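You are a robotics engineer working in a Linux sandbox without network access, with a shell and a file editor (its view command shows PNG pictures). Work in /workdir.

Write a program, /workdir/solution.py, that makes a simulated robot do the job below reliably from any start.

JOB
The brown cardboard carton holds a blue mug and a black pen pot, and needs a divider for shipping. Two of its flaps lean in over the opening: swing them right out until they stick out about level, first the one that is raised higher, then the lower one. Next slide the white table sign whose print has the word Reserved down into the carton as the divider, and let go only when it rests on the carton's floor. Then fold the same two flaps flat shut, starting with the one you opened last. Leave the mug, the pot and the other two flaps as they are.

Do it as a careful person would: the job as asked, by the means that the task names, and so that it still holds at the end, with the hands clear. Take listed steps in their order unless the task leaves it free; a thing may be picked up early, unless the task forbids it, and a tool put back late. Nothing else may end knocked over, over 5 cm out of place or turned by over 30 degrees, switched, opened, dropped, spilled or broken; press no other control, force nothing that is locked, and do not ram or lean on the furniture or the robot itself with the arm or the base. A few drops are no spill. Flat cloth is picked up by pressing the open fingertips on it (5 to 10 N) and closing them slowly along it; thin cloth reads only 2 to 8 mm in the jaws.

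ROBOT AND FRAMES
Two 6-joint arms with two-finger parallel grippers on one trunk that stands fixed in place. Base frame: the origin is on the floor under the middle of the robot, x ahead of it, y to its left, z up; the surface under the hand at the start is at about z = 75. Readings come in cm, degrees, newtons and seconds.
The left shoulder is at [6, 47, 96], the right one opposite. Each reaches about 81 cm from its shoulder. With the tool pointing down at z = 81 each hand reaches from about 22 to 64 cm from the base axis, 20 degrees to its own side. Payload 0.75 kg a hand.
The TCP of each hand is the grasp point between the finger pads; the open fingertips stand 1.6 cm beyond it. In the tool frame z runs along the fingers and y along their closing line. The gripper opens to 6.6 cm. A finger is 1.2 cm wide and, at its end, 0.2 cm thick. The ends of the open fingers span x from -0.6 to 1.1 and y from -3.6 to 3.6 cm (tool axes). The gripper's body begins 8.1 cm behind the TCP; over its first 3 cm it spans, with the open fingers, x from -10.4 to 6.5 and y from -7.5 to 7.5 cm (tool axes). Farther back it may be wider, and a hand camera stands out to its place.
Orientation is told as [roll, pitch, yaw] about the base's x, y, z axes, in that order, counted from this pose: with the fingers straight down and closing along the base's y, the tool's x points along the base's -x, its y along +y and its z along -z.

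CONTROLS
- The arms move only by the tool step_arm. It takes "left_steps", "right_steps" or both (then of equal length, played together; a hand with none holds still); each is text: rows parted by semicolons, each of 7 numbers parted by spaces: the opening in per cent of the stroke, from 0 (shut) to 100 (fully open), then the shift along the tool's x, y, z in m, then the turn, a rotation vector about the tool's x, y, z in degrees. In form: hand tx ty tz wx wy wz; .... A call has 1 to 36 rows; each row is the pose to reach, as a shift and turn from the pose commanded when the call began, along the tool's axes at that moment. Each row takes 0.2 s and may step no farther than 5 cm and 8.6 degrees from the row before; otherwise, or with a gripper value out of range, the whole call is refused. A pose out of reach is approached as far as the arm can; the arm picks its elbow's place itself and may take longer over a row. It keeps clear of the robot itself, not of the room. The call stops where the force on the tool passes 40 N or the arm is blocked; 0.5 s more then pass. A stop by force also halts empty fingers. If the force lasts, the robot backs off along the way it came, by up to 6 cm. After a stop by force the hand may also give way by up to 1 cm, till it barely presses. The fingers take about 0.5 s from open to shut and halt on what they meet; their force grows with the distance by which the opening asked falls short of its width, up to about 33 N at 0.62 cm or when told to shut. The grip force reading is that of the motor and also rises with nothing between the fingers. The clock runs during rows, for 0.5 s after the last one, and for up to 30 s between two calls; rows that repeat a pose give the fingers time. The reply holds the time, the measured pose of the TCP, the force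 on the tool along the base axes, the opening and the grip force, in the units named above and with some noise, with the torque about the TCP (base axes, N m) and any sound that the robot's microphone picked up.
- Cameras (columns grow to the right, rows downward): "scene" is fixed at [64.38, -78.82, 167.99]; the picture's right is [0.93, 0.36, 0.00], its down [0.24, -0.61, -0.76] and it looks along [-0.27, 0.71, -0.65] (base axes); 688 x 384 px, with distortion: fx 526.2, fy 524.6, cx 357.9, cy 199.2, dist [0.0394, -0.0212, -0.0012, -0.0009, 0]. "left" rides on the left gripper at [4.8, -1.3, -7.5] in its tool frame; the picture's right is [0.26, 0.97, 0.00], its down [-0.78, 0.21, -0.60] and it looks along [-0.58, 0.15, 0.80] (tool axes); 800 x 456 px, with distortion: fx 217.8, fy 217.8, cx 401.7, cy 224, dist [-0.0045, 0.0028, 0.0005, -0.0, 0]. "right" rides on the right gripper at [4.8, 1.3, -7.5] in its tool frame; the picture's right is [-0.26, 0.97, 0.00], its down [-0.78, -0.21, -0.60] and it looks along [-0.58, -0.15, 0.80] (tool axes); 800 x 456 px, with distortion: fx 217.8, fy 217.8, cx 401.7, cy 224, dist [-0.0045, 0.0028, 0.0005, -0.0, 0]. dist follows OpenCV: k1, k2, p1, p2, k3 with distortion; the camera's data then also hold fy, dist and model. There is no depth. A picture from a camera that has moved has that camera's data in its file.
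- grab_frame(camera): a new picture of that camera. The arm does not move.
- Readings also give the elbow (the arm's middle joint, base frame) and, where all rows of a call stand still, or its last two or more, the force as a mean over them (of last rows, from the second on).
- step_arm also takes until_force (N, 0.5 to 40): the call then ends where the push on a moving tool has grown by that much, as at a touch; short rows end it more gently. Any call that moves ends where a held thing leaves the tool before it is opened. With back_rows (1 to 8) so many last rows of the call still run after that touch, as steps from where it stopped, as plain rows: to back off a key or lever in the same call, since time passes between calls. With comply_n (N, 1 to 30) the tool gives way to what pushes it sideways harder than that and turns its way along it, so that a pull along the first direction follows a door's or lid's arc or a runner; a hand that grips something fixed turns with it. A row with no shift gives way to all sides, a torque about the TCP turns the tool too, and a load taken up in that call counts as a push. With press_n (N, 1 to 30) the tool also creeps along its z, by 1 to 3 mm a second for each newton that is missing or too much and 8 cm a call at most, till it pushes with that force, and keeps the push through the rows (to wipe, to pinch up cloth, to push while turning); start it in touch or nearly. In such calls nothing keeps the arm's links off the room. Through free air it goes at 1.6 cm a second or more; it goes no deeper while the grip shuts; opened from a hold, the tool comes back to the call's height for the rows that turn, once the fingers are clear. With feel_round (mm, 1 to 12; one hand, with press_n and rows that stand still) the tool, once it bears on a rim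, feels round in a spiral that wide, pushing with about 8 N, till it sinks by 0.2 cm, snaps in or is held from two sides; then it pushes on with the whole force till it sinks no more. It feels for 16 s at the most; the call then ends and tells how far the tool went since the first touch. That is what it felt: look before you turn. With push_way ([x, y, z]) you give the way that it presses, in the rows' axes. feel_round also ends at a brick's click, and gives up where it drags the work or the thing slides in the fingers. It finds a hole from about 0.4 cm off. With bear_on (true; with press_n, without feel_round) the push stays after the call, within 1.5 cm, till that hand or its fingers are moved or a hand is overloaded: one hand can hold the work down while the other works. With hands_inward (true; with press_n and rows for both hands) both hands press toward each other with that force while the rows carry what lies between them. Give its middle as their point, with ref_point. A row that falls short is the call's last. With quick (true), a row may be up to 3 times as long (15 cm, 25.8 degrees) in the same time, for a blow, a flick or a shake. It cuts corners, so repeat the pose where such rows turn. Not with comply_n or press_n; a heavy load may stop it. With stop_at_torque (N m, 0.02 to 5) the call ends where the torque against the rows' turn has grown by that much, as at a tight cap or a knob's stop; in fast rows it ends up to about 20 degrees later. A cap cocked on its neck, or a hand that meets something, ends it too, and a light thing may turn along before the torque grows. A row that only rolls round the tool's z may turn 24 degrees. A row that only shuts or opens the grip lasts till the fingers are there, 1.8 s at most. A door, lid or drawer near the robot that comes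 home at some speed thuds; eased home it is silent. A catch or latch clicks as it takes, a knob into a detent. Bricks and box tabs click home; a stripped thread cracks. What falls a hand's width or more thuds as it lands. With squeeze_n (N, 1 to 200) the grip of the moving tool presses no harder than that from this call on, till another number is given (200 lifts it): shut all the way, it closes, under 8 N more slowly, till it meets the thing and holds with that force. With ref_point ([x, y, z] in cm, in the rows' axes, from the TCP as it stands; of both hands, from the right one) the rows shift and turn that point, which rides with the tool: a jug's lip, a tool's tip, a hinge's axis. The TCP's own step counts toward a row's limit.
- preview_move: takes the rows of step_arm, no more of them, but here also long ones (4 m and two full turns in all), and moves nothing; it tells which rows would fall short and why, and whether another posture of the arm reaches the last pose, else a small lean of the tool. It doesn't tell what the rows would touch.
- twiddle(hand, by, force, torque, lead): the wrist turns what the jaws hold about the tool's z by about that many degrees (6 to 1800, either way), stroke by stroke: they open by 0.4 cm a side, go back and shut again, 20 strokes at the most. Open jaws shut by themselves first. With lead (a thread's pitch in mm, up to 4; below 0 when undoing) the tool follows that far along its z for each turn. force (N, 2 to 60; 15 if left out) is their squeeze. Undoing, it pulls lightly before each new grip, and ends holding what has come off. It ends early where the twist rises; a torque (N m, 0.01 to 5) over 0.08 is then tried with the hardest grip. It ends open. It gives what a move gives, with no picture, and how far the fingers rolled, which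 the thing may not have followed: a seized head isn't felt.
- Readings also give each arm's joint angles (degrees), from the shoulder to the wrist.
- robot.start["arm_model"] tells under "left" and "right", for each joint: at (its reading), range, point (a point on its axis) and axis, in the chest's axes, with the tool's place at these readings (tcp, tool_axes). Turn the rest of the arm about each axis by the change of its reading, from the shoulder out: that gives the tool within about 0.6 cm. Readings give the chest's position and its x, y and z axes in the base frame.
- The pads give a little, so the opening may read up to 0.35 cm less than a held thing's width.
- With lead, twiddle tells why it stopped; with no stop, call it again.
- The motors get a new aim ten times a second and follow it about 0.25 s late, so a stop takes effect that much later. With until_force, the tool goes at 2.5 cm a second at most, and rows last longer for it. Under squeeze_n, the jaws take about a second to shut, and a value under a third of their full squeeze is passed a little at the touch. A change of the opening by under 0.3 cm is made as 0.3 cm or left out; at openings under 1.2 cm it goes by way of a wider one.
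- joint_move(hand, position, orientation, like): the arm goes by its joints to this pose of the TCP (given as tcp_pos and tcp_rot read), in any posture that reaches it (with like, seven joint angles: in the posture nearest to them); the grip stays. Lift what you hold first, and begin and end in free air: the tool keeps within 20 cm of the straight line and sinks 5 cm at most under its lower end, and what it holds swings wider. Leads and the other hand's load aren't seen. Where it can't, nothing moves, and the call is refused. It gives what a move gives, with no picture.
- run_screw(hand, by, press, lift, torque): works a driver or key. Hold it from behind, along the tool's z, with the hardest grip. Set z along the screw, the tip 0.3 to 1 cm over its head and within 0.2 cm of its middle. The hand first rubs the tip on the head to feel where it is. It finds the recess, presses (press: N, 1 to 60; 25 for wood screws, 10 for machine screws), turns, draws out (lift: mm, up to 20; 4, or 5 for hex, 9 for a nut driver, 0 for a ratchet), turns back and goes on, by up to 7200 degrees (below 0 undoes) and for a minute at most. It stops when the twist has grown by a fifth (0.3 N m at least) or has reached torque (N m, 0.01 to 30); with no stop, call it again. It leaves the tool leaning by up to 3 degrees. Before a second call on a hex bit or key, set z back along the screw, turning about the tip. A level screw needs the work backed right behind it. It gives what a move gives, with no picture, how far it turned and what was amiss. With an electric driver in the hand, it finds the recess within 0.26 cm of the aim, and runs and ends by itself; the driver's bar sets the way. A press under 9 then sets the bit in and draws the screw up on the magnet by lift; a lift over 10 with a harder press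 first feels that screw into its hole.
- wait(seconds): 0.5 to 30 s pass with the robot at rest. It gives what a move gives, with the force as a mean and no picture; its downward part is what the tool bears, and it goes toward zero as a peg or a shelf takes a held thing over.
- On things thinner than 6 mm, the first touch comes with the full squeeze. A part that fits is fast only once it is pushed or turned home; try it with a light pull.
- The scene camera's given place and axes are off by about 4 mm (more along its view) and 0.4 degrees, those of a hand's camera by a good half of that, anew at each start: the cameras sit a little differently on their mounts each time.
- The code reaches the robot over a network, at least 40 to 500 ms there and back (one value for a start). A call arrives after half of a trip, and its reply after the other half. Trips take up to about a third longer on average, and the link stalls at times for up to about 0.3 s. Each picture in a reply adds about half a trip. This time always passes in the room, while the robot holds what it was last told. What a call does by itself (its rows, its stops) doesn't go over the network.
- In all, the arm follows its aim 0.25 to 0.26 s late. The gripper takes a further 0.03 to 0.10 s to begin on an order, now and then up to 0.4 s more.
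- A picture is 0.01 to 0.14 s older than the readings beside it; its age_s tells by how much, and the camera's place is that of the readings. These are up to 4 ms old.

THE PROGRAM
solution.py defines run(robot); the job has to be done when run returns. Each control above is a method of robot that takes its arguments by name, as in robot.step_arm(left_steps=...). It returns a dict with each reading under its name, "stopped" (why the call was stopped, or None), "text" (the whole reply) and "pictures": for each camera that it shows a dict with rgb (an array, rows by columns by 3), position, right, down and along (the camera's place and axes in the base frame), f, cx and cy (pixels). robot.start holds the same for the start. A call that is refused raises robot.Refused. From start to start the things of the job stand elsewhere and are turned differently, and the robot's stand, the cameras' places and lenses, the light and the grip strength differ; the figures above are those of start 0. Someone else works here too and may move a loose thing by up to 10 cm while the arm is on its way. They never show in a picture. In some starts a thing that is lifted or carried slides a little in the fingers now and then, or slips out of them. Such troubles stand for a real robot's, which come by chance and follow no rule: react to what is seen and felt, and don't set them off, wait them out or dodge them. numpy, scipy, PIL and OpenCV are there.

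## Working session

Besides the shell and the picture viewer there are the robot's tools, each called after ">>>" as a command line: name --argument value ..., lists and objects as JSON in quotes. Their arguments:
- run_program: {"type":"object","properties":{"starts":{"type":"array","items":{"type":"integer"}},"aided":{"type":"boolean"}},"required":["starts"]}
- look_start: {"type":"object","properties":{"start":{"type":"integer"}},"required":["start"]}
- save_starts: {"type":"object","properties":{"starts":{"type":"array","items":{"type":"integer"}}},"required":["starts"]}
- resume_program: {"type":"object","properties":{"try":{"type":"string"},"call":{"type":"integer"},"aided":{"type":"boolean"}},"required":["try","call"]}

Start 0 reads:
t: 0.0
left_tcp_pos: [35.51, 22.23, 107.61]
left_tcp_rot: [0.5, 0.4, 0.0]
left_contact_force: [0.3, 1.2, -0.1]
left_ft_torque: [-0.01, 0.05, 0.01]
left_width: 6.6
left_gripper_force: 0.1
left_joint angles: [40.1, 5.6, 0.0, 80.0, -0.1, 95.1, 40.0]
left_elbow: [12.8, 41.3, 125.29]
right_tcp_pos: [28.75, -3.86, 107.47]
right_tcp_rot: [-0.8, 0.4, 0.0]
right_contact_force: [-0.3, 1.2, 0.5]
right_ft_torque: [0.04, -0.01, 0.0]
right_width: 6.6
right_gripper_force: 0.0
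right_joint angles: [62.2, 30.4, 0.0, 42.9, 0.0, 107.5, 62.1]
right_elbow: [15.49, -28.98, 118.8]
chest position: [0.01, -0.0, 96.0]
chest axes: [[1.0, 0.0, 0.0], [0.0, 1.0, 0.0], [0.0, 0.0, 1.0]]
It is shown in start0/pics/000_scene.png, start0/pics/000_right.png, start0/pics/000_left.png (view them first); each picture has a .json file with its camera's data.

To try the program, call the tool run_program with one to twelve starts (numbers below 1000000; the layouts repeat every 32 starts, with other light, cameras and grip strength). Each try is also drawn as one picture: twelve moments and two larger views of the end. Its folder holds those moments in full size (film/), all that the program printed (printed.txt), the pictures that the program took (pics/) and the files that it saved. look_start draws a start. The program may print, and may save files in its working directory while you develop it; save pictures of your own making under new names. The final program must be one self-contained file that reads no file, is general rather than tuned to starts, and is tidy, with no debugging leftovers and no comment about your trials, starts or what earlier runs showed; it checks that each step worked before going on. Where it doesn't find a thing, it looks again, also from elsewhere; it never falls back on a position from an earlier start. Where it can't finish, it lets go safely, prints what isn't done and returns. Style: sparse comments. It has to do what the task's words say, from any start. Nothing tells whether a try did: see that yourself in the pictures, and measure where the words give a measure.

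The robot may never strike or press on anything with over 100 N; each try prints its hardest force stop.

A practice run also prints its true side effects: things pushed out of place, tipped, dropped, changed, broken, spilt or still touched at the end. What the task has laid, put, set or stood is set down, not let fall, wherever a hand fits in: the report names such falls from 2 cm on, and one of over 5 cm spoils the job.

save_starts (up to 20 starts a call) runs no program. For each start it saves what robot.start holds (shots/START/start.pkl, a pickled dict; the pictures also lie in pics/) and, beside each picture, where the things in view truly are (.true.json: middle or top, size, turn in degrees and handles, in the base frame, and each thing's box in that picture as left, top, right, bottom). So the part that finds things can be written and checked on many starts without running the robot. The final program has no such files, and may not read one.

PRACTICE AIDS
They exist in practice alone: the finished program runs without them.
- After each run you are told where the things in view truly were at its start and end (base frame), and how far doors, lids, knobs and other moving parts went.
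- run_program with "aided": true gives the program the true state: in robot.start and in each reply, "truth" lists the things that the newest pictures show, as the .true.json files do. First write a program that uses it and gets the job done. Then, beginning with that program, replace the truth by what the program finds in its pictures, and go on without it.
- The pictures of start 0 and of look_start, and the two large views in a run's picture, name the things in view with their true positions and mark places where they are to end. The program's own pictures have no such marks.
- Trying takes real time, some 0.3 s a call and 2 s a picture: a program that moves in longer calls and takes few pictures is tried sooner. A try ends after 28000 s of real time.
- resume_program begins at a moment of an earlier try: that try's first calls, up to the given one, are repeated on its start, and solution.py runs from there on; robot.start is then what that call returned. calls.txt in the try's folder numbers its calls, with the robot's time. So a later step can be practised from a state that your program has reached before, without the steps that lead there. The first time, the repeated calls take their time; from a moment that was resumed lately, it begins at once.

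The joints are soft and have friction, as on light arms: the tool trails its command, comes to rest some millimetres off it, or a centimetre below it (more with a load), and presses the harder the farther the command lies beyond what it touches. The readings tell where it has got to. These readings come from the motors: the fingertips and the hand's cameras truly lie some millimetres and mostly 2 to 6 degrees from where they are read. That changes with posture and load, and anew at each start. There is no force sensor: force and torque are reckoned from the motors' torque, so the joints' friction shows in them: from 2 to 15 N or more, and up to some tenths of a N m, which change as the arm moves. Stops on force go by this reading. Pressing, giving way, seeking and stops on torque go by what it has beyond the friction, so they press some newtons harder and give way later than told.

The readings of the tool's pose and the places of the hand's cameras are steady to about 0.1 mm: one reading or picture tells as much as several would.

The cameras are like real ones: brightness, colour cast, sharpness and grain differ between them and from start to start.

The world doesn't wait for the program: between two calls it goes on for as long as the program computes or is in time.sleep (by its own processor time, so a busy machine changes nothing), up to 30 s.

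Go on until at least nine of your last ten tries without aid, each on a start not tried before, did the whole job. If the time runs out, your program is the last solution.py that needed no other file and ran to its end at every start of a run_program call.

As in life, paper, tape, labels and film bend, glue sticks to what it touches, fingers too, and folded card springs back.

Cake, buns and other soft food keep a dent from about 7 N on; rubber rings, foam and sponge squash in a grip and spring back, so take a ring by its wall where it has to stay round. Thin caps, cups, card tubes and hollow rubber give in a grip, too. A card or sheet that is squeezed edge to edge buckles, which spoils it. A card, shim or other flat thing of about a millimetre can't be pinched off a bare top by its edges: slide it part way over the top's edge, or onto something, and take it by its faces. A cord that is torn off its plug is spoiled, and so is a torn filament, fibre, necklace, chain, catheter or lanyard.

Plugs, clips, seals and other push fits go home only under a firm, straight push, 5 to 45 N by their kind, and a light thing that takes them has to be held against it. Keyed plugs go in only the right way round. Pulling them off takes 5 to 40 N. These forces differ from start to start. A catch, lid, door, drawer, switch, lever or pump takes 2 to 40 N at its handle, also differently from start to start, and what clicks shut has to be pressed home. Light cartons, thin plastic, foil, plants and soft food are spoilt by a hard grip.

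```bash
cd /workdir; ls -laR . | head -50; cat start0/pics/*.json; nproc; free -g; python3 -c "import cv2, numpy, scipy; print(cv2.__version__, numpy.__version__, scipy.__version__)"
```

```text
.:
total 16
drwxr-xr-x  4 agent agent 4096 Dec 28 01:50 .
drwxr-xr-x 22 root  root  4096 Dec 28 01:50 ..
drwxr-xr-x  2 agent agent 4096 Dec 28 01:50 pics
drwxr-xr-x  3 agent agent 4096 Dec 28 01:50 start0

./pics:
total 8
drwxr-xr-x 2 agent agent 4096 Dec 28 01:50 .
drwxr-xr-x 4 agent agent 4096 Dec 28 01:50 ..

./start0:
total 12
drwxr-xr-x 3 agent agent 4096 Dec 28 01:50 .
drwxr-xr-x 4 agent agent 4096 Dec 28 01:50 ..
drwxr-xr-x 2 agent agent 4096 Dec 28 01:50 pics

./start0/pics:
total 1216
drwxr-xr-x 2 agent agent   4096 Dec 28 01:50 .
drwxr-xr-x 3 agent agent   4096 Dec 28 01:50 ..
-rw-r--r-- 1 agent agent    272 Jan  1  1970 000_left.json
-rw-r--r-- 1 agent agent 434962 Jan  1  1970 000_left.png
-rw-r--r-- 1 agent agent    273 Jan  1  1970 000_right.json
-rw-r--r-- 1 agent agent 405125 Jan  1  1970 000_right.png
-rw-r--r-- 1 agent agent    276 Jan  1  1970 000_scene.json
-rw-r--r-- 1 agent agent 377416 Jan  1  1970 000_scene.png
{"position": [30.83, 21.04, 115.06], "right": [-0.2554, 0.9668, 0.0091], "down": [0.7804, 0.2006, 0.5923], "along": [0.5708, 0.1584, -0.8057], "f": 217.8, "cx": 401.7, "cy": 224.0, "fy": 217.8, "dist": [-0.0045, 0.0028, 0.0005, -0.0, 0], "model": "radial", "age_s": 0.048}{"position": [24.11, -2.47, 115.03], "right": [0.2551, 0.9668, -0.0153], "down": [0.7802, -0.1966, 0.5939], "along": [0.5712, -0.1635, -0.8044], "f": 217.8, "cx": 401.7, "cy": 224.0, "fy": 217.8, "dist": [-0.0045, 0.0028, 0.0005, -0.0, 0], "model": "radial", "age_s": 0.04}{"position": [64.38, -78.82, 167.99], "right": [0.9323, 0.3617, 0.0], "down": [0.2354, -0.6067, -0.7592], "along":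 [-0.2746, 0.7078, -0.6508], "f": 526.2, "cx": 357.9, "cy": 199.2, "fy": 524.6, "dist": [0.0394, -0.0212, -0.0012, -0.0009, 0], "model": "radial", "age_s": 0.061}2
               total        used        free      shared  buff/cache   available
Mem:               3           0           3           0           0           3
Swap:              0           0           0
4.12.0 2.3.5 1.16.1
```

View /workdir/start0/pics/000_scene.png

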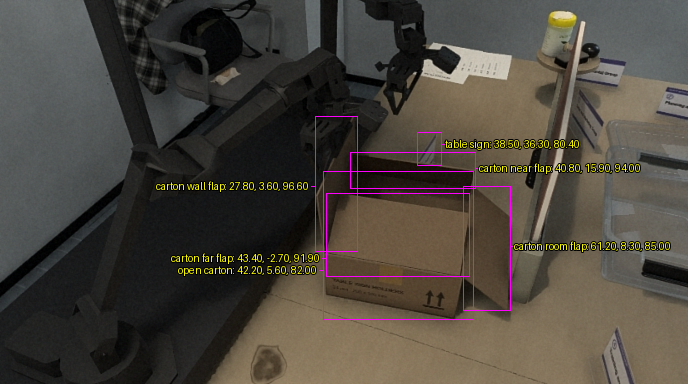

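View /workdir/start0/pics/000_right.png

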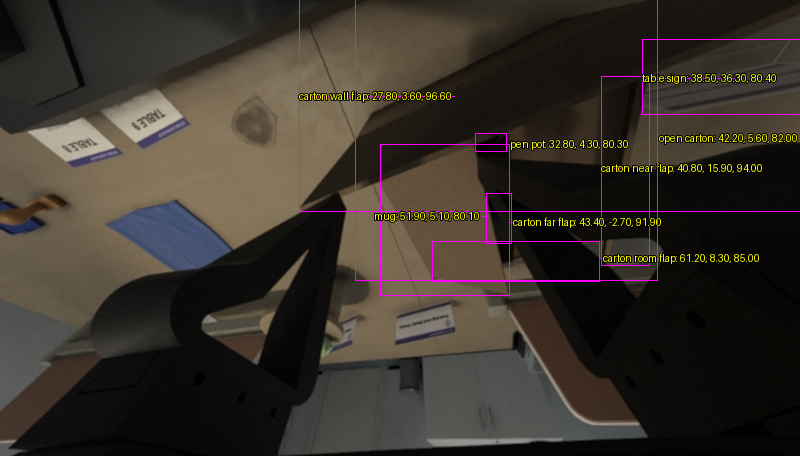

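View /workdir/start0/pics/000_left.png

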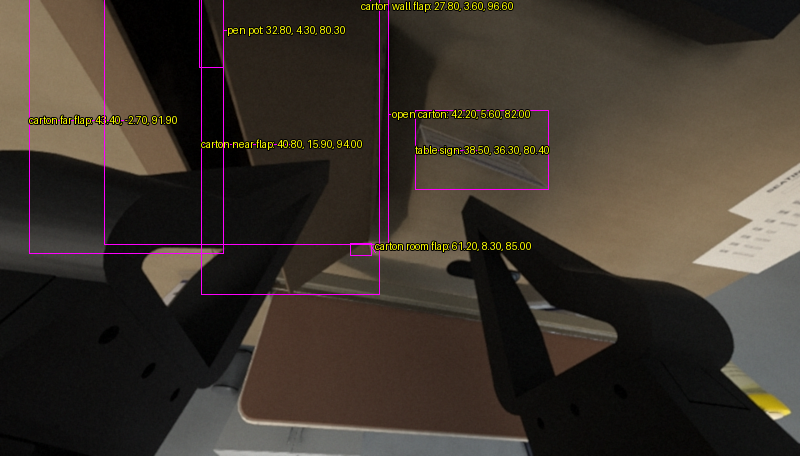

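>>> save_starts --starts '[0,1,2,3,4,5,6,7,8,9,10,11,12,13,14,15]'

```text
shots/0: start.pkl, pics/000_scene.true.json, pics/000_right.true.json, pics/000_left.true.json
shots/1: start.pkl, pics/000_scene.true.json, pics/000_right.true.json, pics/000_left.true.json
shots/2: start.pkl, pics/000_scene.true.json, pics/000_right.true.json, pics/000_left.true.json
shots/3: start.pkl, pics/000_scene.true.json, pics/000_right.true.json, pics/000_left.true.json
shots/4: start.pkl, pics/000_scene.true.json, pics/000_right.true.json, pics/000_left.true.json
shots/5: start.pkl, pics/000_scene.true.json, pics/000_right.true.json, pics/000_left.true.json
shots/6: start.pkl, pics/000_scene.true.json, pics/000_right.true.json, pics/000_left.true.json
shots/7: start.pkl, pics/000_scene.true.json, pics/000_right.true.json, pics/000_left.true.json
shots/8: start.pkl, pics/000_scene.true.json, pics/000_right.true.json, pics/000_left.true.json
shots/9: start.pkl, pics/000_scene.true.json, pics/000_right.true.json, pics/000_left.true.json
shots/10: start.pkl, pics/000_scene.true.json, pics/000_right.true.json, pics/000_left.true.json
shots/11: start.pkl, pics/000_scene.true.json, pics/000_right.true.json, pics/000_left.true.json
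shots/12: start.pkl, pics/000_scene.true.json, pics/000_right.true.json, pics/000_left.true.json
shots/13: start.pkl, pics/000_scene.true.json, pics/000_right.true.json, pics/000_left.true.json
shots/14: start.pkl, pics/000_scene.true.json, pics/000_right.true.json, pics/000_left.true.json
shots/15: start.pkl, pics/000_scene.true.json, pics/000_right.true.json, pics/000_left.true.json
```

>>> look_start --start 1

```text
t: 0.0
left_tcp_pos: [29.1, 1.16, 106.92]
left_tcp_rot: [1.3, 0.7, 0.0]
left_contact_force: [3.3, -7.2, 6.0]
left_ft_torque: [0.24, 0.13, 0.01]
left_width: 6.61
left_gripper_force: 0.1
left_joint angles: [63.3, 43.2, 0.0, 21.0, 0.1, 117.3, 63.2]
left_elbow: [17.19, 24.81, 113.81]
right_tcp_pos: [34.03, -24.33, 107.68]
right_tcp_rot: [-0.4, 0.4, 0.1]
right_contact_force: [-0.2, -0.3, -0.3]
right_ft_torque: [0.05, -0.03, -0.01]
right_width: 6.61
right_gripper_force: 0.1
right_joint angles: [39.0, 0.7, 0.0, 86.0, 0.0, 93.9, 38.9]
right_elbow: [10.89, -43.02, 125.89]
chest position: [0.01, 0.02, 96.0]
chest axes: [[1.0, 0.0, 0.0], [0.0, 1.0, 0.0], [0.0, 0.0, 1.0]]
pictures: runs/002_start1/pics/000_scene.png, runs/002_start1/pics/000_right.png, runs/002_start1/pics/000_left.png
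```

>>> save_starts --starts '[16,17,18,19,20,21,22,23,24,25,26,27,28,29,30,31]'

```text
shots/16: start.pkl, pics/000_scene.true.json, pics/000_right.true.json, pics/000_left.true.json
shots/17: start.pkl, pics/000_scene.true.json, pics/000_right.true.json, pics/000_left.true.json
shots/18: start.pkl, pics/000_scene.true.json, pics/000_right.true.json, pics/000_left.true.json
shots/19: start.pkl, pics/000_scene.true.json, pics/000_right.true.json, pics/000_left.true.json
shots/20: start.pkl, pics/000_scene.true.json, pics/000_right.true.json, pics/000_left.true.json
shots/21: start.pkl, pics/000_scene.true.json, pics/000_right.true.json, pics/000_left.true.json
shots/22: start.pkl, pics/000_scene.true.json, pics/000_right.true.json, pics/000_left.true.json
shots/23: start.pkl, pics/000_scene.true.json, pics/000_right.true.json, pics/000_left.true.json
shots/24: start.pkl, pics/000_scene.true.json, pics/000_right.true.json, pics/000_left.true.json
shots/25: start.pkl, pics/000_scene.true.json, pics/000_right.true.json, pics/000_left.true.json
shots/26: start.pkl, pics/000_scene.true.json, pics/000_right.true.json, pics/000_left.true.json
shots/27: start.pkl, pics/000_scene.true.json, pics/000_right.true.json, pics/000_left.true.json
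shots/28: start.pkl, pics/000_scene.true.json, pics/000_right.true.json, pics/000_left.true.json
shots/29: start.pkl, pics/000_scene.true.json, pics/000_right.true.json, pics/000_left.true.json
shots/30: start.pkl, pics/000_scene.true.json, pics/000_right.true.json, pics/000_left.true.json
shots/31: start.pkl, pics/000_scene.true.json, pics/000_right.true.json, pics/000_left.true.json
```

```bash
cd /workdir; ls -R shots/0; for f in shots/0/pics/*.true.json; do echo $f; cat $f; echo; done; python3 -c "
import pickle
d=pickle.load(open('shots/0/start.pkl','rb'))
for k,v in d.items():
    if k=='pictures':
        for c,p in v.items(): print(c,{a:(b.shape if hasattr(b,'shape') and b.ndim==3 else b) for a,b in p.items()})
    else: print(k,repr(v))
"
```

```text
shots/0:
pics
start.pkl

shots/0/pics:
000_left.json
000_left.png
000_left.true.json
000_right.json
000_right.png
000_right.true.json
000_scene.json
000_scene.png
000_scene.true.json
shots/0/pics/000_left.true.json
{"time_s": 0.0, "things": [{"name": "carton near flap", "centre": [40.8, 15.9, 94.0], "moves": "turns", "axis": [-0.99, -0.14, 0.0], "pivot": [40.2, 19.8, 88.5], "now": -35.1, "shut_open": [-90.0, 104.0], "box": [201, -11, 379, 294]}, {"name": "carton far flap", "centre": [43.4, -2.7, 91.9], "moves": "turns", "axis": [0.99, 0.14, 0.0], "pivot": [44.2, -8.6, 88.5], "now": -60.2, "shut_open": [-90.0, 72.0], "box": [29, -16, 223, 253]}, {"name": "table sign", "centre": [38.5, 36.3, 80.4], "size": [20.0, 5.0, 10.8], "yaw": -94.0, "tilt": 0, "foot_top_z": [75.0, 85.7], "box": [415, 110, 548, 189]}, {"name": "carton wall flap", "centre": [27.8, 3.6, 96.6], "moves": "turns", "axis": [0.14, -0.99, 0.0], "pivot": [28.2, 3.6, 89.0], "now": 3.0, "shut_open": [-90.0, 3.0], "box": [361, -10, 380, -6]}, {"name": "pen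 pot", "centre": [32.8, 4.3, 80.3], "size": [8.0, 8.0, 9.8], "yaw": -172.0, "tilt": 0, "foot_top_z": [75.4, 85.2], "box": [199, -2, 223, 67]}, {"name": "open carton", "centre": [42.2, 5.6, 82.0], "size": [28.7, 29.0, 14.0], "yaw": -172.0, "tilt": 0, "foot_top_z": [75.0, 89.0], "box": [104, -13, 388, 244]}, {"name": "mug", "centre": [51.9, 5.1, 80.1], "size": [11.6, 7.8, 9.5], "yaw": -82.0, "tilt": 0, "foot_top_z": [75.4, 84.9], "handles": [[52.6, -0.2, 80.9]]}, {"name": "carton room flap", "centre": [61.2, 8.3, 85.0], "moves": "turns", "axis": [-0.14, 0.99, 0.0], "pivot": [56.2, 7.6, 89.0], "now": 128.2, "shut_open": [-90.0, 128.0], "box": [350, 243, 371, 255]}]}
shots/0/pics/000_right.true.json
{"time_s": 0.0, "things": [{"name": "carton near flap", "centre": [40.8, 15.9, 94.0], "moves": "turns", "axis": [-0.99, -0.14, 0.0], "pivot": [40.2, 19.8, 88.5], "now": -35.1, "shut_open": [-90.0, 104.0], "box": [601, 76, 649, 265]}, {"name": "carton far flap", "centre": [43.4, -2.7, 91.9], "moves": "turns", "axis": [0.99, 0.14, 0.0], "pivot": [44.2, -8.6, 88.5], "now": -60.2, "shut_open": [-90.0, 72.0], "box": [380, 144, 509, 295]}, {"name": "table sign", "centre": [38.5, 36.3, 80.4], "size": [20.0, 5.0, 10.8], "yaw": -94.0, "tilt": 0, "foot_top_z": [75.0, 85.7], "box": [642, 39, 827, 114]}, {"name": "carton wall flap", "centre": [27.8, 3.6, 96.6], "moves": "turns", "axis": [0.14, -0.99, 0.0], "pivot": [28.2, 3.6, 89.0], "now": 3.0, "shut_open": [-90.0, 3.0], "box": [299, -20, 831, 211]}, {"name": "pen pot", "centre": [32.8, 4.3, 80.3], "size": [8.0, 8.0, 9.8], "yaw": -172.0, "tilt": 0, "foot_top_z": [75.4, 85.2], "box": [475, 133, 506, 151]}, {"name": "open carton", "centre": [42.2, 5.6, 82.0], "size": [28.7, 29.0, 14.0], "yaw": -172.0, "tilt": 0, "foot_top_z": [75.0, 89.0], "box":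 [355, -3, 657, 280]}, {"name": "mug", "centre": [51.9, 5.1, 80.1], "size": [11.6, 7.8, 9.5], "yaw": -82.0, "tilt": 0, "foot_top_z": [75.4, 84.9], "handles": [[52.6, -0.2, 80.9]], "box": [486, 193, 511, 243]}, {"name": "carton room flap", "centre": [61.2, 8.3, 85.0], "moves": "turns", "axis": [-0.14, 0.99, 0.0], "pivot": [56.2, 7.6, 89.0], "now": 128.2, "shut_open": [-90.0, 128.0], "box": [432, 241, 599, 281]}]}
shots/0/pics/000_scene.true.json
{"time_s": 0.0, "things": [{"name": "carton near flap", "centre": [40.8, 15.9, 94.0], "moves": "turns", "axis": [-0.99, -0.14, 0.0], "pivot": [40.2, 19.8, 88.5], "now": -35.1, "shut_open": [-90.0, 104.0], "box": [350, 152, 475, 188]}, {"name": "carton far flap", "centre": [43.4, -2.7, 91.9], "moves": "turns", "axis": [0.99, 0.14, 0.0], "pivot": [44.2, -8.6, 88.5], "now": -60.2, "shut_open": [-90.0, 72.0], "box": [326, 193, 469, 276]}, {"name": "table sign", "centre": [38.5, 36.3, 80.4], "size": [20.0, 5.0, 10.8], "yaw": -94.0, "tilt": 0, "foot_top_z": [75.0, 85.7], "box": [417, 132, 441, 165]}, {"name": "carton wall flap", "centre": [27.8, 3.6, 96.6], "moves": "turns", "axis": [0.14, -0.99, 0.0], "pivot": [28.2, 3.6, 89.0], "now": 3.0, "shut_open": [-90.0, 3.0], "box": [315, 116, 357, 251]}, {"name": "pen pot", "centre": [32.8, 4.3, 80.3], "size": [8.0, 8.0, 9.8], "yaw": -172.0, "tilt": 0, "foot_top_z": [75.4, 85.2]}, {"name": "open carton", "centre": [42.2, 5.6, 82.0], "size": [28.7, 29.0, 14.0], "yaw": -172.0, "tilt": 0, "foot_top_z": [75.0, 89.0], "box": [323, 171, 473, 319]}, {"name": "mug", "centre": [51.9, 5.1, 80.1], "size": [11.6, 7.8, 9.5], "yaw": -82.0, "tilt": 0, "foot_top_z": [75.4, 84.9], "handles": [[52.6, -0.2, 80.9]]}, {"name": "carton room flap", "centre": [61.2, 8.3, 85.0], "moves": "turns", "axis": [-0.14, 0.99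, 0.0], "pivot": [56.2, 7.6, 89.0], "now": 128.2, "shut_open": [-90.0, 128.0], "box": [463, 186, 510, 310]}]}
stopped None
text 't: 0.0\nleft_tcp_pos: [35.51, 22.23, 107.61]\nleft_tcp_rot: [0.5, 0.4, 0.0]\nleft_contact_force: [0.3, 1.2, -0.1]\nleft_ft_torque: [-0.01, 0.05, 0.01]\nleft_width: 6.6\nleft_gripper_force: 0.1\nleft_joint angles: [40.1, 5.6, 0.0, 80.0, -0.1, 95.1, 40.0]\nleft_elbow: [12.8, 41.3, 125.29]\nright_tcp_pos: [28.75, -3.86, 107.47]\nright_tcp_rot: [-0.8, 0.4, 0.0]\nright_contact_force: [-0.3, 1.2, 0.5]\nright_ft_torque: [0.04, -0.01, 0.0]\nright_width: 6.6\nright_gripper_force: 0.0\nright_joint angles: [62.2, 30.4, 0.0, 42.9, 0.0, 107.5, 62.1]\nright_elbow: [15.49, -28.98, 118.8]\nchest position: [0.01, -0.0, 96.0]\nchest axes: [[1.0, 0.0, 0.0], [0.0, 1.0, 0.0], [0.0, 0.0, 1.0]]'
t 0.0
left_tcp_pos [35.51, 22.23, 107.61]
left_tcp_rot [0.5, 0.4, 0.0]
left_contact_force [0.3, 1.2, -0.1]
left_ft_torque [-0.01, 0.05, 0.01]
left_width 6.6
left_gripper_force 0.1
left_joint angles [40.1, 5.6, 0.0, 80.0, -0.1, 95.1, 40.0]
left_elbow [12.8, 41.3, 125.29]
right_tcp_pos [28.75, -3.86, 107.47]
right_tcp_rot [-0.8, 0.4, 0.0]
right_contact_force [-0.3, 1.2, 0.5]
right_ft_torque [0.04, -0.01, 0.0]
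right_width 6.6
right_gripper_force 0.0
right_joint angles [62.2, 30.4, 0.0, 42.9, 0.0, 107.5, 62.1]
right_elbow [15.49, -28.98, 118.8]
chest position [0.01, -0.0, 96.0]
chest axes [[1.0, 0.0, 0.0], [0.0, 1.0, 0.0], [0.0, 0.0, 1.0]]
scene {'position': array([ 64.38, -78.82, 167.99]), 'right': array([0.9323, 0.3617, 0.    ]), 'down': array([ 0.2354, -0.6067, -0.7592]), 'along': array([-0.2746,  0.7078, -0.6508]), 'f': 526.2, 'cx': 357.9, 'cy': 199.2, 'fy': 524.6, 'dist': array([ 0.0394, -0.0212, -0.0012, -0.0009,  0.    ]), 'model': 'radial', 'age_s': 0.061, 'rgb': (384, 688, 3)}
right {'position': array([ 24.11,  -2.47, 115.03]), 'right': array([ 0.2551,  0.9668, -0.0153]), 'down': array([ 0.7802, -0.1966,  0.5939]), 'along': array([ 0.5712, -0.1635, -0.8044]), 'f': 217.8, 'cx': 401.7, 'cy': 224.0, 'fy': 217.8, 'dist': array([-0.0045,  0.0028,  0.0005, -0.    ,  0.    ]), 'model': 'radial', 'age_s': 0.04, 'rgb': (456, 800, 3)}
left {'position': array([ 30.83,  21.04, 115.06]), 'right': array([-0.2554,  0.9668,  0.0091]), 'down': array([0.7804, 0.2006, 0.5923]), 'along': array([ 0.5708,  0.1584, -0.8057]), 'f': 217.8, 'cx': 401.7, 'cy': 224.0, 'fy': 217.8, 'dist': array([-0.0045,  0.0028,  0.0005, -0.    ,  0.    ]), 'model': 'radial', 'age_s': 0.048, 'rgb': (456, 800, 3)}
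arm_model {'left': {'at': [40.07, 5.61, 0.0, 79.98, -0.06, 95.1, 39.99], 'range': [[-175.0, 175.0], [-104.0, 70.0], [0.0, 0.0], [2.0, 178.0], [-175.0, 175.0], [-105.0, 126.0], [-175.0, 175.0]], 'point': [[6.0, 47.0, -4.8], [6.0, 47.0, 0.0], [6.0, 47.0, 0.0], [12.78, 41.3, 29.27], [28.04, 28.46, 30.81], [35.67, 22.04, 31.58], [35.58, 22.13, 21.11]], 'axis': [[0.0, 0.0, -1.0], [0.6437, 0.7652, 0.0], [0.0, 0.0, 0.0], [0.6437, 0.7652, 0.0], [-0.763, 0.6418, -0.077], [0.6437, 0.7653, 0.001], [0.0084, -0.0084, 0.9999]], 'slides': [False, False, False, False, False, False, False], 'tcp': [35.51, 22.21, 11.61], 'tool_axes': [[-1.0, 0.0005, 0.0076], [0.0006, 1.0, 0.0084], [-0.0076, 0.0084, -0.9999]]}, 'right': {'at': [62.21, 30.45, 0.0, 42.89, 0.03, 107.53, 62.13], 'range': [[-175.0, 175.0], [-104.0, 70.0], [0.0, 0.0], [2.0, 178.0], [-175.0, 175.0], [-105.0, 126.0], [-175.0, 175.0]], 'point': [[6.0, -47.0, -4.81], [6.0, -47.0, 0.0], [6.0, -47.0, 0.0], [15.48, -29.01, 22.85], [24.42, -12.06, 28.58], [28.88, -3.59, 31.45], [28.8, -3.72, 20.98]], 'axis': [[0.0, 0.0, 1.0], [-0.8846, 0.4663, 0.0], [0.0, 0.0, 0.0], [-0.8846, 0.4663, 0.0], [0.4467, 0.8475, 0.2868], [-0.8847, 0.4661, 0.0006], [-0.0075, -0.0131, -0.9999]], 'slides': [False, False, False, False, False, False, False], 'tcp': [28.74, -3.85, 11.48], 'tool_axes': [[-1.0, -0.0007, 0.0068], [-0.0008, 0.9999, -0.0131], [-0.0067, -0.0131, -0.9999]]}}
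```

View /workdir/runs/002_start1/pics/000_scene.png

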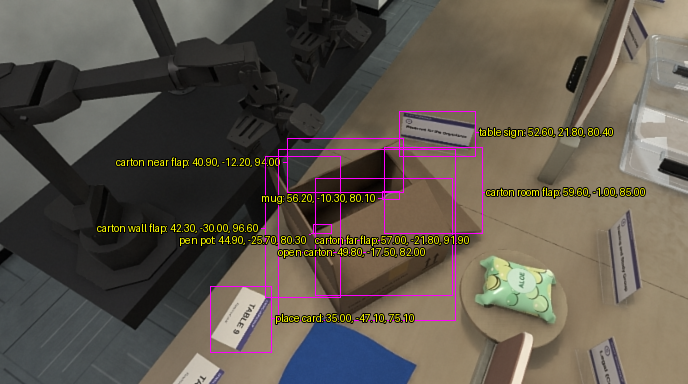

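```bash
cd /workdir; cat > tab.py <<'E'
import json,pickle,numpy as np
for s in range(32):
    th={}
    for c in ['scene','left','right']:
        for t in json.load(open(f'shots/{s}/pics/000_{c}.true.json'))['things']:
            th.setdefault(t['name'],dict(t)).setdefault('cams',[]).append(c[0] if 'box' in t else '-')
    d=pickle.load(open(f'shots/{s}/start.pkl','rb'))
    print('==',s,'L',d['left_tcp_pos'],'R',d['right_tcp_pos'],'cam',d['pictures']['scene']['position'],d['pictures']['scene']['along'], d['pictures']['scene']['f'], d['chest position'])
    for n in sorted(th):
        t=th[n]
        if 'flap' in n: print('   ',n[7:],t['now'],t['shut_open'],t['pivot'],end='')
        else: print('\n   ',n,t['centre'],t.get('size'),t.get('yaw'),t['cams'],end='')
    print()
E
python3 tab.py
```

```text
== 0 L [35.51, 22.23, 107.61] R [28.75, -3.86, 107.47] cam [ 64.38 -78.82 167.99] [-0.2746  0.7078 -0.6508] 526.2 [0.01, -0.0, 96.0]
    far flap -60.2 [-90.0, 72.0] [44.2, -8.6, 88.5]    near flap -35.1 [-90.0, 104.0] [40.2, 19.8, 88.5]    room flap 128.2 [-90.0, 128.0] [56.2, 7.6, 89.0]    wall flap 3.0 [-90.0, 3.0] [28.2, 3.6, 89.0]
    mug [51.9, 5.1, 80.1] [11.6, 7.8, 9.5] -82.0 ['-', '-', 'r']
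    open carton [42.2, 5.6, 82.0] [28.7, 29.0, 14.0] -172.0 ['s', 'l', 'r']
    pen pot [32.8, 4.3, 80.3] [8.0, 8.0, 9.8] -172.0 ['-', 'l', 'r']
    table sign [38.5, 36.3, 80.4] [20.0, 5.0, 10.8] -94.0 ['s', 'l', 'r']
== 1 L [29.1, 1.16, 106.92] R [34.03, -24.33, 107.68] cam [ 72.35 -61.45 165.39] [-0.2716  0.507  -0.818 ] 408.1 [0.01, 0.02, 96.0]
    far flap -60.2 [-90.0, 72.0] [62.1, -24.8, 88.5]    near flap -35.1 [-90.0, 104.0] [37.5, -10.2, 88.5]    room flap 128.2 [-90.0, 128.0] [57.1, -5.4, 89.0]    wall flap 3.0 [-90.0, 3.0] [42.5, -29.6, 89.0]
    mug [56.2, -10.3, 80.1] [11.6, 7.8, 9.5] -31.0 ['s', '-', 'r']
    open carton [49.8, -17.5, 82.0] [28.7, 29.0, 14.0] -121.0 ['s', 'l', 'r']
    pen pot [44.9, -25.7, 80.3] [8.0, 8.0, 9.8] -121.0 ['s', '-', 'r']
    place card [35.0, -47.1, 75.1] [12.7, 7.6, 0.0] -85.0 ['s', 'l', 'r']
    table sign [52.6, 21.8, 80.4] [20.0, 5.0, 10.8] 14.0 ['s', 'l', 'r']
== 2 L [31.63, 15.9, 107.7] R [35.3, -68.7, 106.12] cam [ 91.37  65.88 158.38] [-0.4872 -0.5954 -0.6389] 439.8 [0.01, -0.03, 96.0]
    far flap -60.2 [-90.0, 72.0] [64.1, 14.6, 88.5]    near flap -35.1 [-90.0, 104.0] [46.1, -7.6, 88.5]    room flap 128.2 [-90.0, 128.0] [44.1, 12.4, 89.0]    wall flap 3.0 [-90.0, 3.0] [66.1, -5.4, 89.0]
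    ink pad [31.4, -87.0, 75.6] [11.0, 7.3, 1.2] -90.0 ['s', '-', 'r']
    ink pad lid [38.9, -87.0, 75.5] None None ['s', '-', 'r']
    microfibre cloth [56.8, -54.8, 75.3] None None ['s', 'l', 'r']
    mug [48.9, 10.9, 80.1] [11.6, 7.8, 9.5] 51.0 ['-', 'l', '-']
    open carton [55.1, 3.5, 82.0] [28.7, 29.0, 14.0] -39.0 ['s', 'l', 'r']
    place card [34.2, -56.0, 75.1] [12.7, 7.6, 0.0] -92.0 ['s', 's', '-', 'l', 'r', 'r']
    rubber stamp [38.0, -72.0, 78.9] [6.2, 3.2, 7.8] -90.0 ['s', '-', 'r']
    table sign [48.7, 41.9, 80.4] [20.0, 5.0, 10.8] 158.0 ['s', 'l', '-']
== 3 L [28.0, 7.65, 107.52] R [31.02, -17.1, 107.61] cam [ 30.74 -97.43 168.3 ] [ 0.0312  0.7727 -0.6341] 526.2 [0.01, -0.02, 96.0]Traceback (most recent call last):
  File "/workdir/tab.py", line 12, in <module>
    else: print('\n   ',n,t['centre'],t.get('size'),t.get('yaw'),t['cams'],end='')
                          ~^^^^^^^^^^
KeyError: 'centre'
```

```bash
cd /workdir; cat > tab.py <<'E'
import json,pickle,numpy as np
for s in range(32):
    th={}
    for c in ['scene','left','right']:
        for t in json.load(open(f'shots/{s}/pics/000_{c}.true.json'))['things']:
            th.setdefault(t['name'],dict(t)).setdefault('cams',[]).append(c[0] if 'box' in t else '-')
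    d=pickle.load(open(f'shots/{s}/start.pkl','rb'))
    p=d['pictures']['scene']
    c=th['open carton']; g=th.get('table sign')
    R=np.radians(c['yaw']); 
    def loc(t):
        v=np.array(t['centre'][:2])-c['centre'][:2]
        return np.round([v@[np.cos(R),np.sin(R)],v@[-np.sin(R),np.cos(R)]],1).tolist()
    print(s,'L',np.round(d['left_tcp_pos']).tolist(),'R',np.round(d['right_tcp_pos']).tolist(),'cam',np.round(p['position']).tolist(),p['f'],p['rgb'].shape[:2], d['chest position'][2])
    print('    box',c['centre'],c['size'],c['yaw'],'| sign',g and (g['centre'],g['size'],g['yaw'],loc(g),''.join(g['cams'])), [ (th[n]['now'],th[n]['shut_open'][1]) for n in sorted(th) if 'flap' in n], [(loc(th[n]), round((th[n]['yaw']-c['yaw'])%360)) for n in ['mug','pen pot'] if n in th])
    print('    ',[n for n in th if not any(k in n for k in ['carton','mug','pen pot','table sign'])])
E
python3 tab.py
```

```text
0 L [36.0, 22.0, 108.0] R [29.0, -4.0, 107.0] cam [64.0, -79.0, 168.0] 526.2 (384, 688) 96.0
    box [42.2, 5.6, 82.0] [28.7, 29.0, 14.0] -172.0 | sign ([38.5, 36.3, 80.4], [20.0, 5.0, 10.8], -94.0, [-0.6, -30.9], 'slr') [(-60.2, 72.0), (-35.1, 104.0), (128.2, 128.0), (3.0, 3.0)] [([-9.5, 1.8], 90), ([9.5, -0.0], 0)]
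     []
1 L [29.0, 1.0, 107.0] R [34.0, -24.0, 108.0] cam [72.0, -61.0, 165.0] 408.1 (384, 688) 96.0
    box [49.8, -17.5, 82.0] [28.7, 29.0, 14.0] -121.0 | sign ([52.6, 21.8, 80.4], [20.0, 5.0, 10.8], 14.0, [-35.1, -17.8], 'slr') [(-60.2, 72.0), (-35.1, 104.0), (128.2, 128.0), (3.0, 3.0)] [([-9.5, 1.8], 90), ([9.6, 0.0], 0)]
     ['place card']
2 L [32.0, 16.0, 108.0] R [35.0, -69.0, 106.0] cam [91.0, 66.0, 158.0] 439.8 (384, 688) 96.0
    box [55.1, 3.5, 82.0] [28.7, 29.0, 14.0] -39.0 | sign ([48.7, 41.9, 80.4], [20.0, 5.0, 10.8], 158.0, [-29.1, 25.8], 'sl-') [(-60.2, 72.0), (-35.1, 104.0), (128.2, 128.0), (3.0, 3.0)] [([-9.5, 1.8], 90)]
     ['rubber stamp', 'place card', 'ink pad', 'ink pad lid', 'microfibre cloth']
3 L [28.0, 8.0, 108.0] R [31.0, -17.0, 108.0] cam [31.0, -97.0, 168.0] 526.2 (384, 688) 96.0
    box [39.8, -9.5, 82.0] [28.7, 29.0, 14.0] -168.0 | sign ([46.9, 37.9, 80.4], [20.0, 5.0, 10.8], -124.0, [-16.8, -44.9], 'slr') [(-60.2, 72.0), (-35.1, 104.0), (128.2, 128.0), (3.0, 3.0)] [([-9.5, 1.8], 90), ([9.5, -0.1], 0)]
     ['place card']
4 L [28.0, 8.0, 108.0] R [26.0, -12.0, 110.0] cam [51.0, -69.0, 148.0] 423.8 (384, 688) 96.02
    box [39.0, -4.7, 82.0] [28.7, 29.0, 14.0] -147.0 | sign ([36.4, 27.0, 80.4], [20.0, 5.0, 10.8], -163.0, [-15.1, -28.0], 'slr') [(-60.2, 72.0), (-35.1, 104.0), (128.2, 128.0), (3.0, 3.0)] [([-9.5, 1.7], 90), ([9.5, -0.1], 0)]
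     []
5 L [30.0, 47.0, 116.0] R [31.0, -36.0, 116.0] cam [94.0, -34.0, 167.0] 392.9 (384, 688) 95.99
    box [38.2, -18.6, 82.0] [28.7, 29.0, 14.0] -153.0 | sign ([44.9, 20.4, 80.4], [20.0, 5.0, 10.8], -105.0, [-23.7, -31.7], 'slr') [(-60.2, 72.0), (-35.1, 104.0), (3.0, 3.0)] [([9.5, -0.0], 0)]
     []
6 L [27.0, 11.0, 108.0] R [32.0, -73.0, 106.0] cam [21.0, 37.0, 183.0] 329.8 (384, 688) 96.02
    box [56.6, -4.4, 82.0] [28.7, 29.0, 14.0] -3.0 | sign ([52.9, 29.4, 80.4], [20.0, 5.0, 10.8], 124.0, [-5.5, 33.6], 'sl-') [(-60.2, 72.0), (-35.1, 104.0), (128.2, 128.0)] [([-9.5, 1.8], 90)]
     ['rubber stamp', 'place card', 'microfibre cloth', 'ink pad', 'ink pad lid', 'back leaf of the table 9 card']
7 L [27.0, 9.0, 108.0] R [27.0, -11.0, 111.0] cam [111.0, 46.0, 155.0] 427.0 (384, 688) 96.0
    box [55.2, -1.4, 82.0] [28.7, 29.0, 14.0] -51.0 | sign ([63.1, 37.6, 80.4], [20.0, 5.0, 10.8], -3.0, [-25.3, 30.7], 'slr') [(-60.2, 72.0), (-35.1, 104.0), (128.2, 128.0), (3.0, 3.0)] [([-9.5, 1.8], 90)]
     []
8 L [40.0, 47.0, 113.0] R [30.0, -29.0, 114.0] cam [112.0, -21.0, 172.0] 526.2 (384, 688) 95.99
    box [49.8, -25.0, 82.0] [28.7, 29.0, 14.0] -135.0 | sign ([47.8, 9.8, 80.4], [20.0, 5.0, 10.8], -37.0, [-23.2, -26.0], 'slr') [(-60.2, 72.0), (-35.1, 104.0), (3.0, 3.0)] [([-9.5, 1.8], 90), ([9.5, 0.0], 0)]
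     []
9 L [36.0, 68.0, 106.0] R [35.0, -23.0, 108.0] cam [-6.0, -23.0, 184.0] 490.5 (384, 688) 95.99
    box [41.1, -7.7, 82.0] [28.7, 29.0, 14.0] 137.0 | sign ([44.9, 21.3, 80.4], [20.0, 5.0, 10.8], -161.0, [17.0, -23.8], 'sl-') [(-60.2, 72.0), (-35.1, 104.0), (128.2, 128.0), (3.0, 3.0)] [([-9.6, 1.7], 90), ([9.5, 0.1], 0)]
     ['place card']
10 L [28.0, 9.0, 108.0] R [31.0, -18.0, 108.0] cam [45.0, -62.0, 166.0] 526.2 (384, 688) 95.99
    box [54.3, -12.8, 82.0] [28.7, 29.0, 14.0] 150.0 | sign ([29.0, 19.8, 80.4], [20.0, 5.0, 10.8], 96.0, [38.2, -15.6], 'slr') [(-60.2, 72.0), (-35.1, 104.0), (3.0, 3.0)] []
     []
11 L [28.0, 6.0, 108.0] R [32.0, -27.0, 112.0] cam [45.0, -58.0, 170.0] 526.2 (384, 688) 95.99
    box [53.6, -18.7, 82.0] [28.7, 29.0, 14.0] 98.0 | sign ([33.8, 23.5, 80.4], [20.0, 5.0, 10.8], 73.0, [44.5, 13.7], 'slr') [(-60.2, 72.0), (-35.1, 104.0), (128.2, 128.0), (3.0, 3.0)] [([-9.5, 1.8], 90), ([9.5, -0.0], 0)]
     ['place card', 'back leaf of the table 9 card']Traceback (most recent call last):
  File "/workdir/tab.py", line 9, in <module>
    c=th['open carton']; g=th.get('table sign')
      ~~^^^^^^^^^^^^^^^
KeyError: 'open carton'
```

```bash
cd /workdir; cat > mont.py <<'E'
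import cv2,numpy as np,sys
def mont(files,cols,out,scale=1,labels=None):
    ims=[cv2.imread(f) if isinstance(f,str) else f for f in files]
    h=max(i.shape[0] for i in ims); w=max(i.shape[1] for i in ims)
    rows=(len(ims)+cols-1)//cols
    M=np.zeros((rows*h,cols*w,3),np.uint8)
    for k,i in enumerate(ims):
        i=i.copy()
        if labels: cv2.putText(i,str(labels[k]),(5,22),0,0.8,(0,255,255),2)
        M[k//cols*h:k//cols*h+i.shape[0],k%cols*w:k%cols*w+i.shape[1]]=i
    if scale!=1: M=cv2.resize(M,None,fx=scale,fy=scale,interpolation=cv2.INTER_AREA if scale<1 else cv2.INTER_CUBIC)
    cv2.imwrite(out,M)
if __name__=='__main__':
    for k in range(4):
        r=range(k*8,k*8+8)
        mont([f'shots/{s}/pics/000_scene.png' for s in r],3,f'pics/m{k}.png',1,list(r))
E
python3 mont.py
```

```text
(no output)
```

```bash
cd /workdir; sed -i "s/    c=th\['open carton'\]; g=/    if s<12: continue\n    if 'open carton' not in th: print(s,th); continue\n    c=th['open carton']; g=/" tab.py; python3 tab.py
```

```text
12 {'carton near flap': {'name': 'carton near flap', 'centre': [45.6, -25.5, 94.0], 'moves': 'turns', 'axis': [0.54, -0.84, 0.0], 'pivot': [42.3, -27.7, 88.5], 'now': -35.1, 'shut_open': [-90.0, 104.0], 'box': [271, 124, 383, 166], 'cams': ['s', 'l', 'r']}, 'carton far flap': {'name': 'carton far flap', 'centre': [61.4, -15.3, 91.9], 'moves': 'turns', 'axis': [-0.54, 0.84, 0.0], 'pivot': [66.3, -12.1, 88.5], 'now': -60.2, 'shut_open': [-90.0, 72.0], 'box': [235, 158, 363, 234], 'cams': ['s', 'l', 'r']}, 'table sign': {'name': 'table sign', 'centre': [60.0, 27.2, 80.4], 'size': [20.0, 5.0, 10.8], 'yaw': -118.0, 'tilt': 0, 'foot_top_z': [75.0, 85.7], 'box': [401, 289, 451, 399], 'cams': ['s', 'l', 'r']}, 'carton room flap': {'name': 'carton room flap', 'centre':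 [43.9, -3.8, 85.0], 'moves': 'turns', 'axis': [-0.84, -0.54, 0.0], 'pivot': [46.6, -8.0, 89.0], 'now': 128.2, 'shut_open': [-90.0, 128.0], 'box': [347, 164, 419, 270], 'cams': ['s', 'l', 'r']}, 'carton wall flap': {'name': 'carton wall flap', 'centre': [62.2, -32.1, 96.6], 'moves': 'turns', 'axis': [0.84, 0.54, 0.0], 'pivot': [62.0, -31.8, 89.0], 'now': 3.0, 'shut_open': [-90.0, 3.0], 'box': [216, 94, 287, 206], 'cams': ['s', 'l', 'r']}, 'mug': {'name': 'mug', 'centre': [50.6, -11.0, 80.1], 'size': [11.6, 7.8, 9.5], 'yaw': 33.0, 'tilt': 0, 'foot_top_z': [75.4, 84.9], 'handles': [[55.1, -8.0, 80.9]], 'box': [345, 196, 364, 233], 'cams': ['s', '-', '-']}}
13 L [29.0, 1.0, 107.0] R [25.0, -78.0, 111.0] cam [-20.0, -106.0, 194.0] 526.2 (384, 688) 96.0
    box [49.6, -17.9, 82.0] [28.7, 29.0, 14.0] 72.0 | sign ([39.9, 30.5, 80.4], [20.0, 5.0, 10.8], -17.0, [43.0, 24.2], 'sl-') [(-60.2, 72.0), (-35.1, 104.0), (3.0, 3.0)] [([-9.5, 1.8], 90), ([9.5, -0.1], 0)]
     ['rubber stamp', 'place card', 'ink pad', 'ink pad lid']
14 L [26.0, 12.0, 112.0] R [27.0, -10.0, 108.0] cam [55.0, -61.0, 154.0] 452.0 (384, 688) 96.0
    box [46.2, -3.7, 82.0] [28.7, 29.0, 14.0] 109.0 | sign ([49.4, 34.6, 80.4], [20.0, 5.0, 10.8], 14.0, [35.2, -15.5], 'sl-') [(-60.2, 72.0), (-35.1, 104.0), (128.2, 128.0), (3.0, 3.0)] [([-9.4, 1.8], 90), ([9.5, 0.0], 0)]
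     ['place card', 'back leaf of the table 9 card']
15 L [29.0, 4.0, 107.0] R [28.0, -76.0, 106.0] cam [8.0, 47.0, 161.0] 471.1 (384, 688) 96.0
    box [55.7, -12.5, 82.0] [28.7, 29.0, 14.0] 25.0 | sign ([55.8, 19.9, 80.4], [20.0, 5.0, 10.8], -73.0, [13.8, 29.3], 'sl-') [(-60.2, 72.0), (-35.1, 104.0), (128.2, 128.0), (3.0, 3.0)] [([-9.5, 1.9], 90)]
     ['place card', 'rubber stamp', 'back leaf of the table 9 card']
16 L [29.0, 4.0, 108.0] R [41.0, -40.0, 110.0] cam [91.0, -45.0, 159.0] 394.0 (384, 688) 96.0
    box [44.1, -18.7, 82.0] [28.7, 29.0, 14.0] 159.0 | sign ([42.9, 11.1, 80.4], [20.0, 5.0, 10.8], -27.0, [11.8, -27.4], 'sl-') [(-60.2, 72.0), (-35.1, 104.0), (128.2, 128.0), (3.0, 3.0)] [([-9.5, 1.8], 90), ([9.5, -0.1], 0)]
     ['wet wipes pack']
17 L [40.0, 47.0, 113.0] R [36.0, -46.0, 113.0] cam [-0.0, -39.0, 182.0] 526.2 (384, 688) 96.0
    box [51.4, -33.2, 82.0] [28.7, 29.0, 14.0] 83.0 | sign ([43.4, 11.4, 80.4], [20.0, 5.0, 10.8], -150.0, [43.3, 13.4], 'slr') [(-60.2, 72.0), (-35.1, 104.0), (128.2, 128.0), (3.0, 3.0)] [([9.5, -0.0], 0)]
     ['place card']
18 L [29.0, 5.0, 107.0] R [32.0, -27.0, 112.0] cam [155.0, 3.0, 164.0] 526.2 (384, 688) 96.0
    box [50.4, -17.5, 82.0] [28.7, 29.0, 14.0] -67.0 | sign ([46.7, 25.1, 80.4], [20.0, 5.0, 10.8], 111.0, [-40.7, 13.2], 'slr') [(-60.2, 72.0), (-35.1, 104.0), (128.2, 128.0), (3.0, 3.0)] [([-9.5, 1.7], 90)]
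     []
19 L [28.0, 6.0, 108.0] R [29.0, -20.0, 113.0] cam [72.0, 55.0, 171.0] 486.8 (384, 688) 96.01
    box [58.8, -8.7, 82.0] [28.7, 29.0, 14.0] 35.0 | sign ([43.7, 23.8, 80.4], [20.0, 5.0, 10.8], 109.0, [6.3, 35.3], 'slr') [(-60.2, 72.0), (-35.1, 104.0), (128.2, 128.0), (3.0, 3.0)] [([-9.5, 1.8], 90)]
     []
20 L [29.0, 4.0, 107.0] R [39.0, -26.0, 108.0] cam [55.0, 76.0, 196.0] 526.2 (384, 688) 96.0
    box [52.2, -15.7, 82.0] [28.7, 29.0, 14.0] 71.0 | sign ([37.2, 17.6, 80.4], [20.0, 5.0, 10.8], 71.0, [26.6, 25.0], 'slr') [(-60.2, 72.0), (-35.1, 104.0), (128.2, 128.0), (3.0, 3.0)] [([-9.5, 1.8], 90)]
     ['wet wipes pack']
21 L [26.0, 13.0, 113.0] R [40.0, -47.0, 112.0] cam [65.0, -48.0, 177.0] 486.2 (384, 688) 96.01
    box [37.2, -0.9, 82.0] [28.7, 29.0, 14.0] -118.0 | sign ([40.9, 53.9, 80.4], [20.0, 5.0, 10.8], 20.0, [-50.1, -22.5], 'sl-') [(-60.2, 72.0), (-35.1, 104.0), (128.2, 128.0), (3.0, 3.0)] [([-9.5, 1.9], 90), ([9.5, -0.0], 0)]
     ['place card', 'wet wipes pack']
22 L [29.0, 4.0, 107.0] R [36.0, -30.0, 108.0] cam [106.0, -45.0, 142.0] 402.3 (384, 688) 95.99
    box [47.7, -15.6, 82.0] [28.7, 29.0, 14.0] -102.0 | sign ([32.6, 19.3, 80.4], [20.0, 5.0, 10.8], 67.0, [-31.0, -22.0], 'sl-') [(-60.2, 72.0), (-35.1, 104.0), (128.2, 128.0), (3.0, 3.0)] [([9.5, -0.0], 0)]
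     ['place card']
23 L [27.0, 12.0, 111.0] R [33.0, -71.0, 106.0] cam [80.0, 94.0, 177.0] 526.2 (384, 688) 96.0
    box [52.9, -0.4, 82.0] [28.7, 29.0, 14.0] 0.0 | sign ([43.4, 32.7, 80.4], [20.0, 5.0, 10.8], 152.0, [-9.5, 33.1], 'sl-') [(-60.2, 72.0), (-35.1, 104.0), (128.2, 128.0)] [([-9.5, 1.8], 90)]
     ['ink pad', 'rubber stamp', 'ink pad lid', 'place card', 'blue pen cap', 'pen', 'black marker pen cap', 'marker pen', 'back leaf of the table 9 card']
24 L [40.0, 47.0, 111.0] R [34.0, -40.0, 111.0] cam [-37.0, -41.0, 150.0] 526.2 (384, 688) 96.01
    box [48.8, -38.5, 82.0] [28.7, 29.0, 14.0] 90.0 | sign ([35.4, 14.7, 80.4], [20.0, 5.0, 10.8], 179.0, [53.2, 13.4], 'slr') [(-60.2, 72.0), (-35.1, 104.0), (128.2, 128.0), (3.0, 3.0)] []
     ['wet wipes pack']
25 L [31.0, 18.0, 108.0] R [28.0, -9.0, 108.0] cam [108.0, 31.0, 153.0] 519.4 (384, 688) 95.99
    box [44.6, -0.4, 82.0] [28.7, 29.0, 14.0] -83.0 | sign ([43.2, 38.0, 80.4], [20.0, 5.0, 10.8], 79.0, [-38.3, 3.3], 'slr') [(-60.2, 72.0), (-35.1, 104.0), (128.2, 128.0), (3.0, 3.0)] [([-9.5, 1.8], 90)]
     []
26 L [29.0, 3.0, 107.0] R [30.0, -19.0, 114.0] cam [75.0, 74.0, 199.0] 526.2 (384, 688) 95.99
    box [47.2, -15.0, 82.0] [28.7, 29.0, 14.0] 67.0 | sign ([34.7, 28.4, 80.4], [20.0, 5.0, 10.8], 28.0, [35.1, 28.5], 'slr') [(-60.2, 72.0), (-35.1, 104.0), (128.2, 128.0), (3.0, 3.0)] [([-9.5, 1.8], 90)]
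     []
27 L [28.0, 8.0, 108.0] R [37.0, -32.0, 108.0] cam [13.0, 57.0, 158.0] 412.5 (384, 688) 96.01
    box [58.0, -16.1, 82.0] [28.7, 29.0, 14.0] 35.0 | sign ([54.4, 27.5, 80.4], [20.0, 5.0, 10.8], 7.0, [22.1, 37.8], 'slr') [(-60.2, 72.0), (-35.1, 104.0), (128.2, 128.0), (3.0, 3.0)] [([-9.5, 1.8], 90)]
     ['place card', 'back leaf of the table 9 card']
28 L [30.0, 18.0, 108.0] R [27.0, -9.0, 108.0] cam [79.0, -84.0, 165.0] 526.2 (384, 688) 96.0
    box [50.7, 2.2, 82.0] [28.7, 29.0, 14.0] -166.0 | sign ([34.7, 36.5, 80.4], [20.0, 5.0, 10.8], -43.0, [7.2, -37.2], 'slr') [(-60.2, 72.0), (-35.1, 104.0), (3.0, 3.0)] [([-9.5, 1.9], 90)]
     []
29 L [28.0, 7.0, 108.0] R [26.0, -13.0, 108.0] cam [24.0, -67.0, 199.0] 526.2 (384, 688) 96.01
    box [47.2, -10.1, 82.0] [28.7, 29.0, 14.0] -168.0 | sign ([55.6, 29.0, 80.4], [20.0, 5.0, 10.8], -96.0, [-16.3, -36.5], 'slr') [(-60.2, 72.0), (-35.1, 104.0), (3.0, 3.0)] [([-9.5, 1.8], 90), ([9.5, 0.0], 0)]
     []
30 L [40.0, 47.0, 104.0] R [29.0, -39.0, 120.0] cam [102.0, -68.0, 197.0] 526.2 (384, 688) 96.01
    box [44.9, -28.4, 82.0] [28.7, 29.0, 14.0] -98.0 | sign ([49.6, 14.4, 80.4], [20.0, 5.0, 10.8], 31.0, [-43.0, -1.3], 'slr') [(-60.2, 72.0), (-35.1, 104.0), (3.0, 3.0)] [([9.5, 0.0], 0)]
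     []
31 L [29.0, 5.0, 107.0] R [31.0, -29.0, 110.0] cam [128.0, 122.0, 192.0] 526.2 (384, 688) 95.99
    box [56.3, -18.9, 82.0] [28.7, 29.0, 14.0] -35.0 | sign ([53.1, 29.9, 80.4], [20.0, 5.0, 10.8], 101.0, [-30.6, 38.1], 'slr') [(-60.2, 72.0), (-35.1, 104.0), (128.2, 128.0), (3.0, 3.0)] []
     []
```

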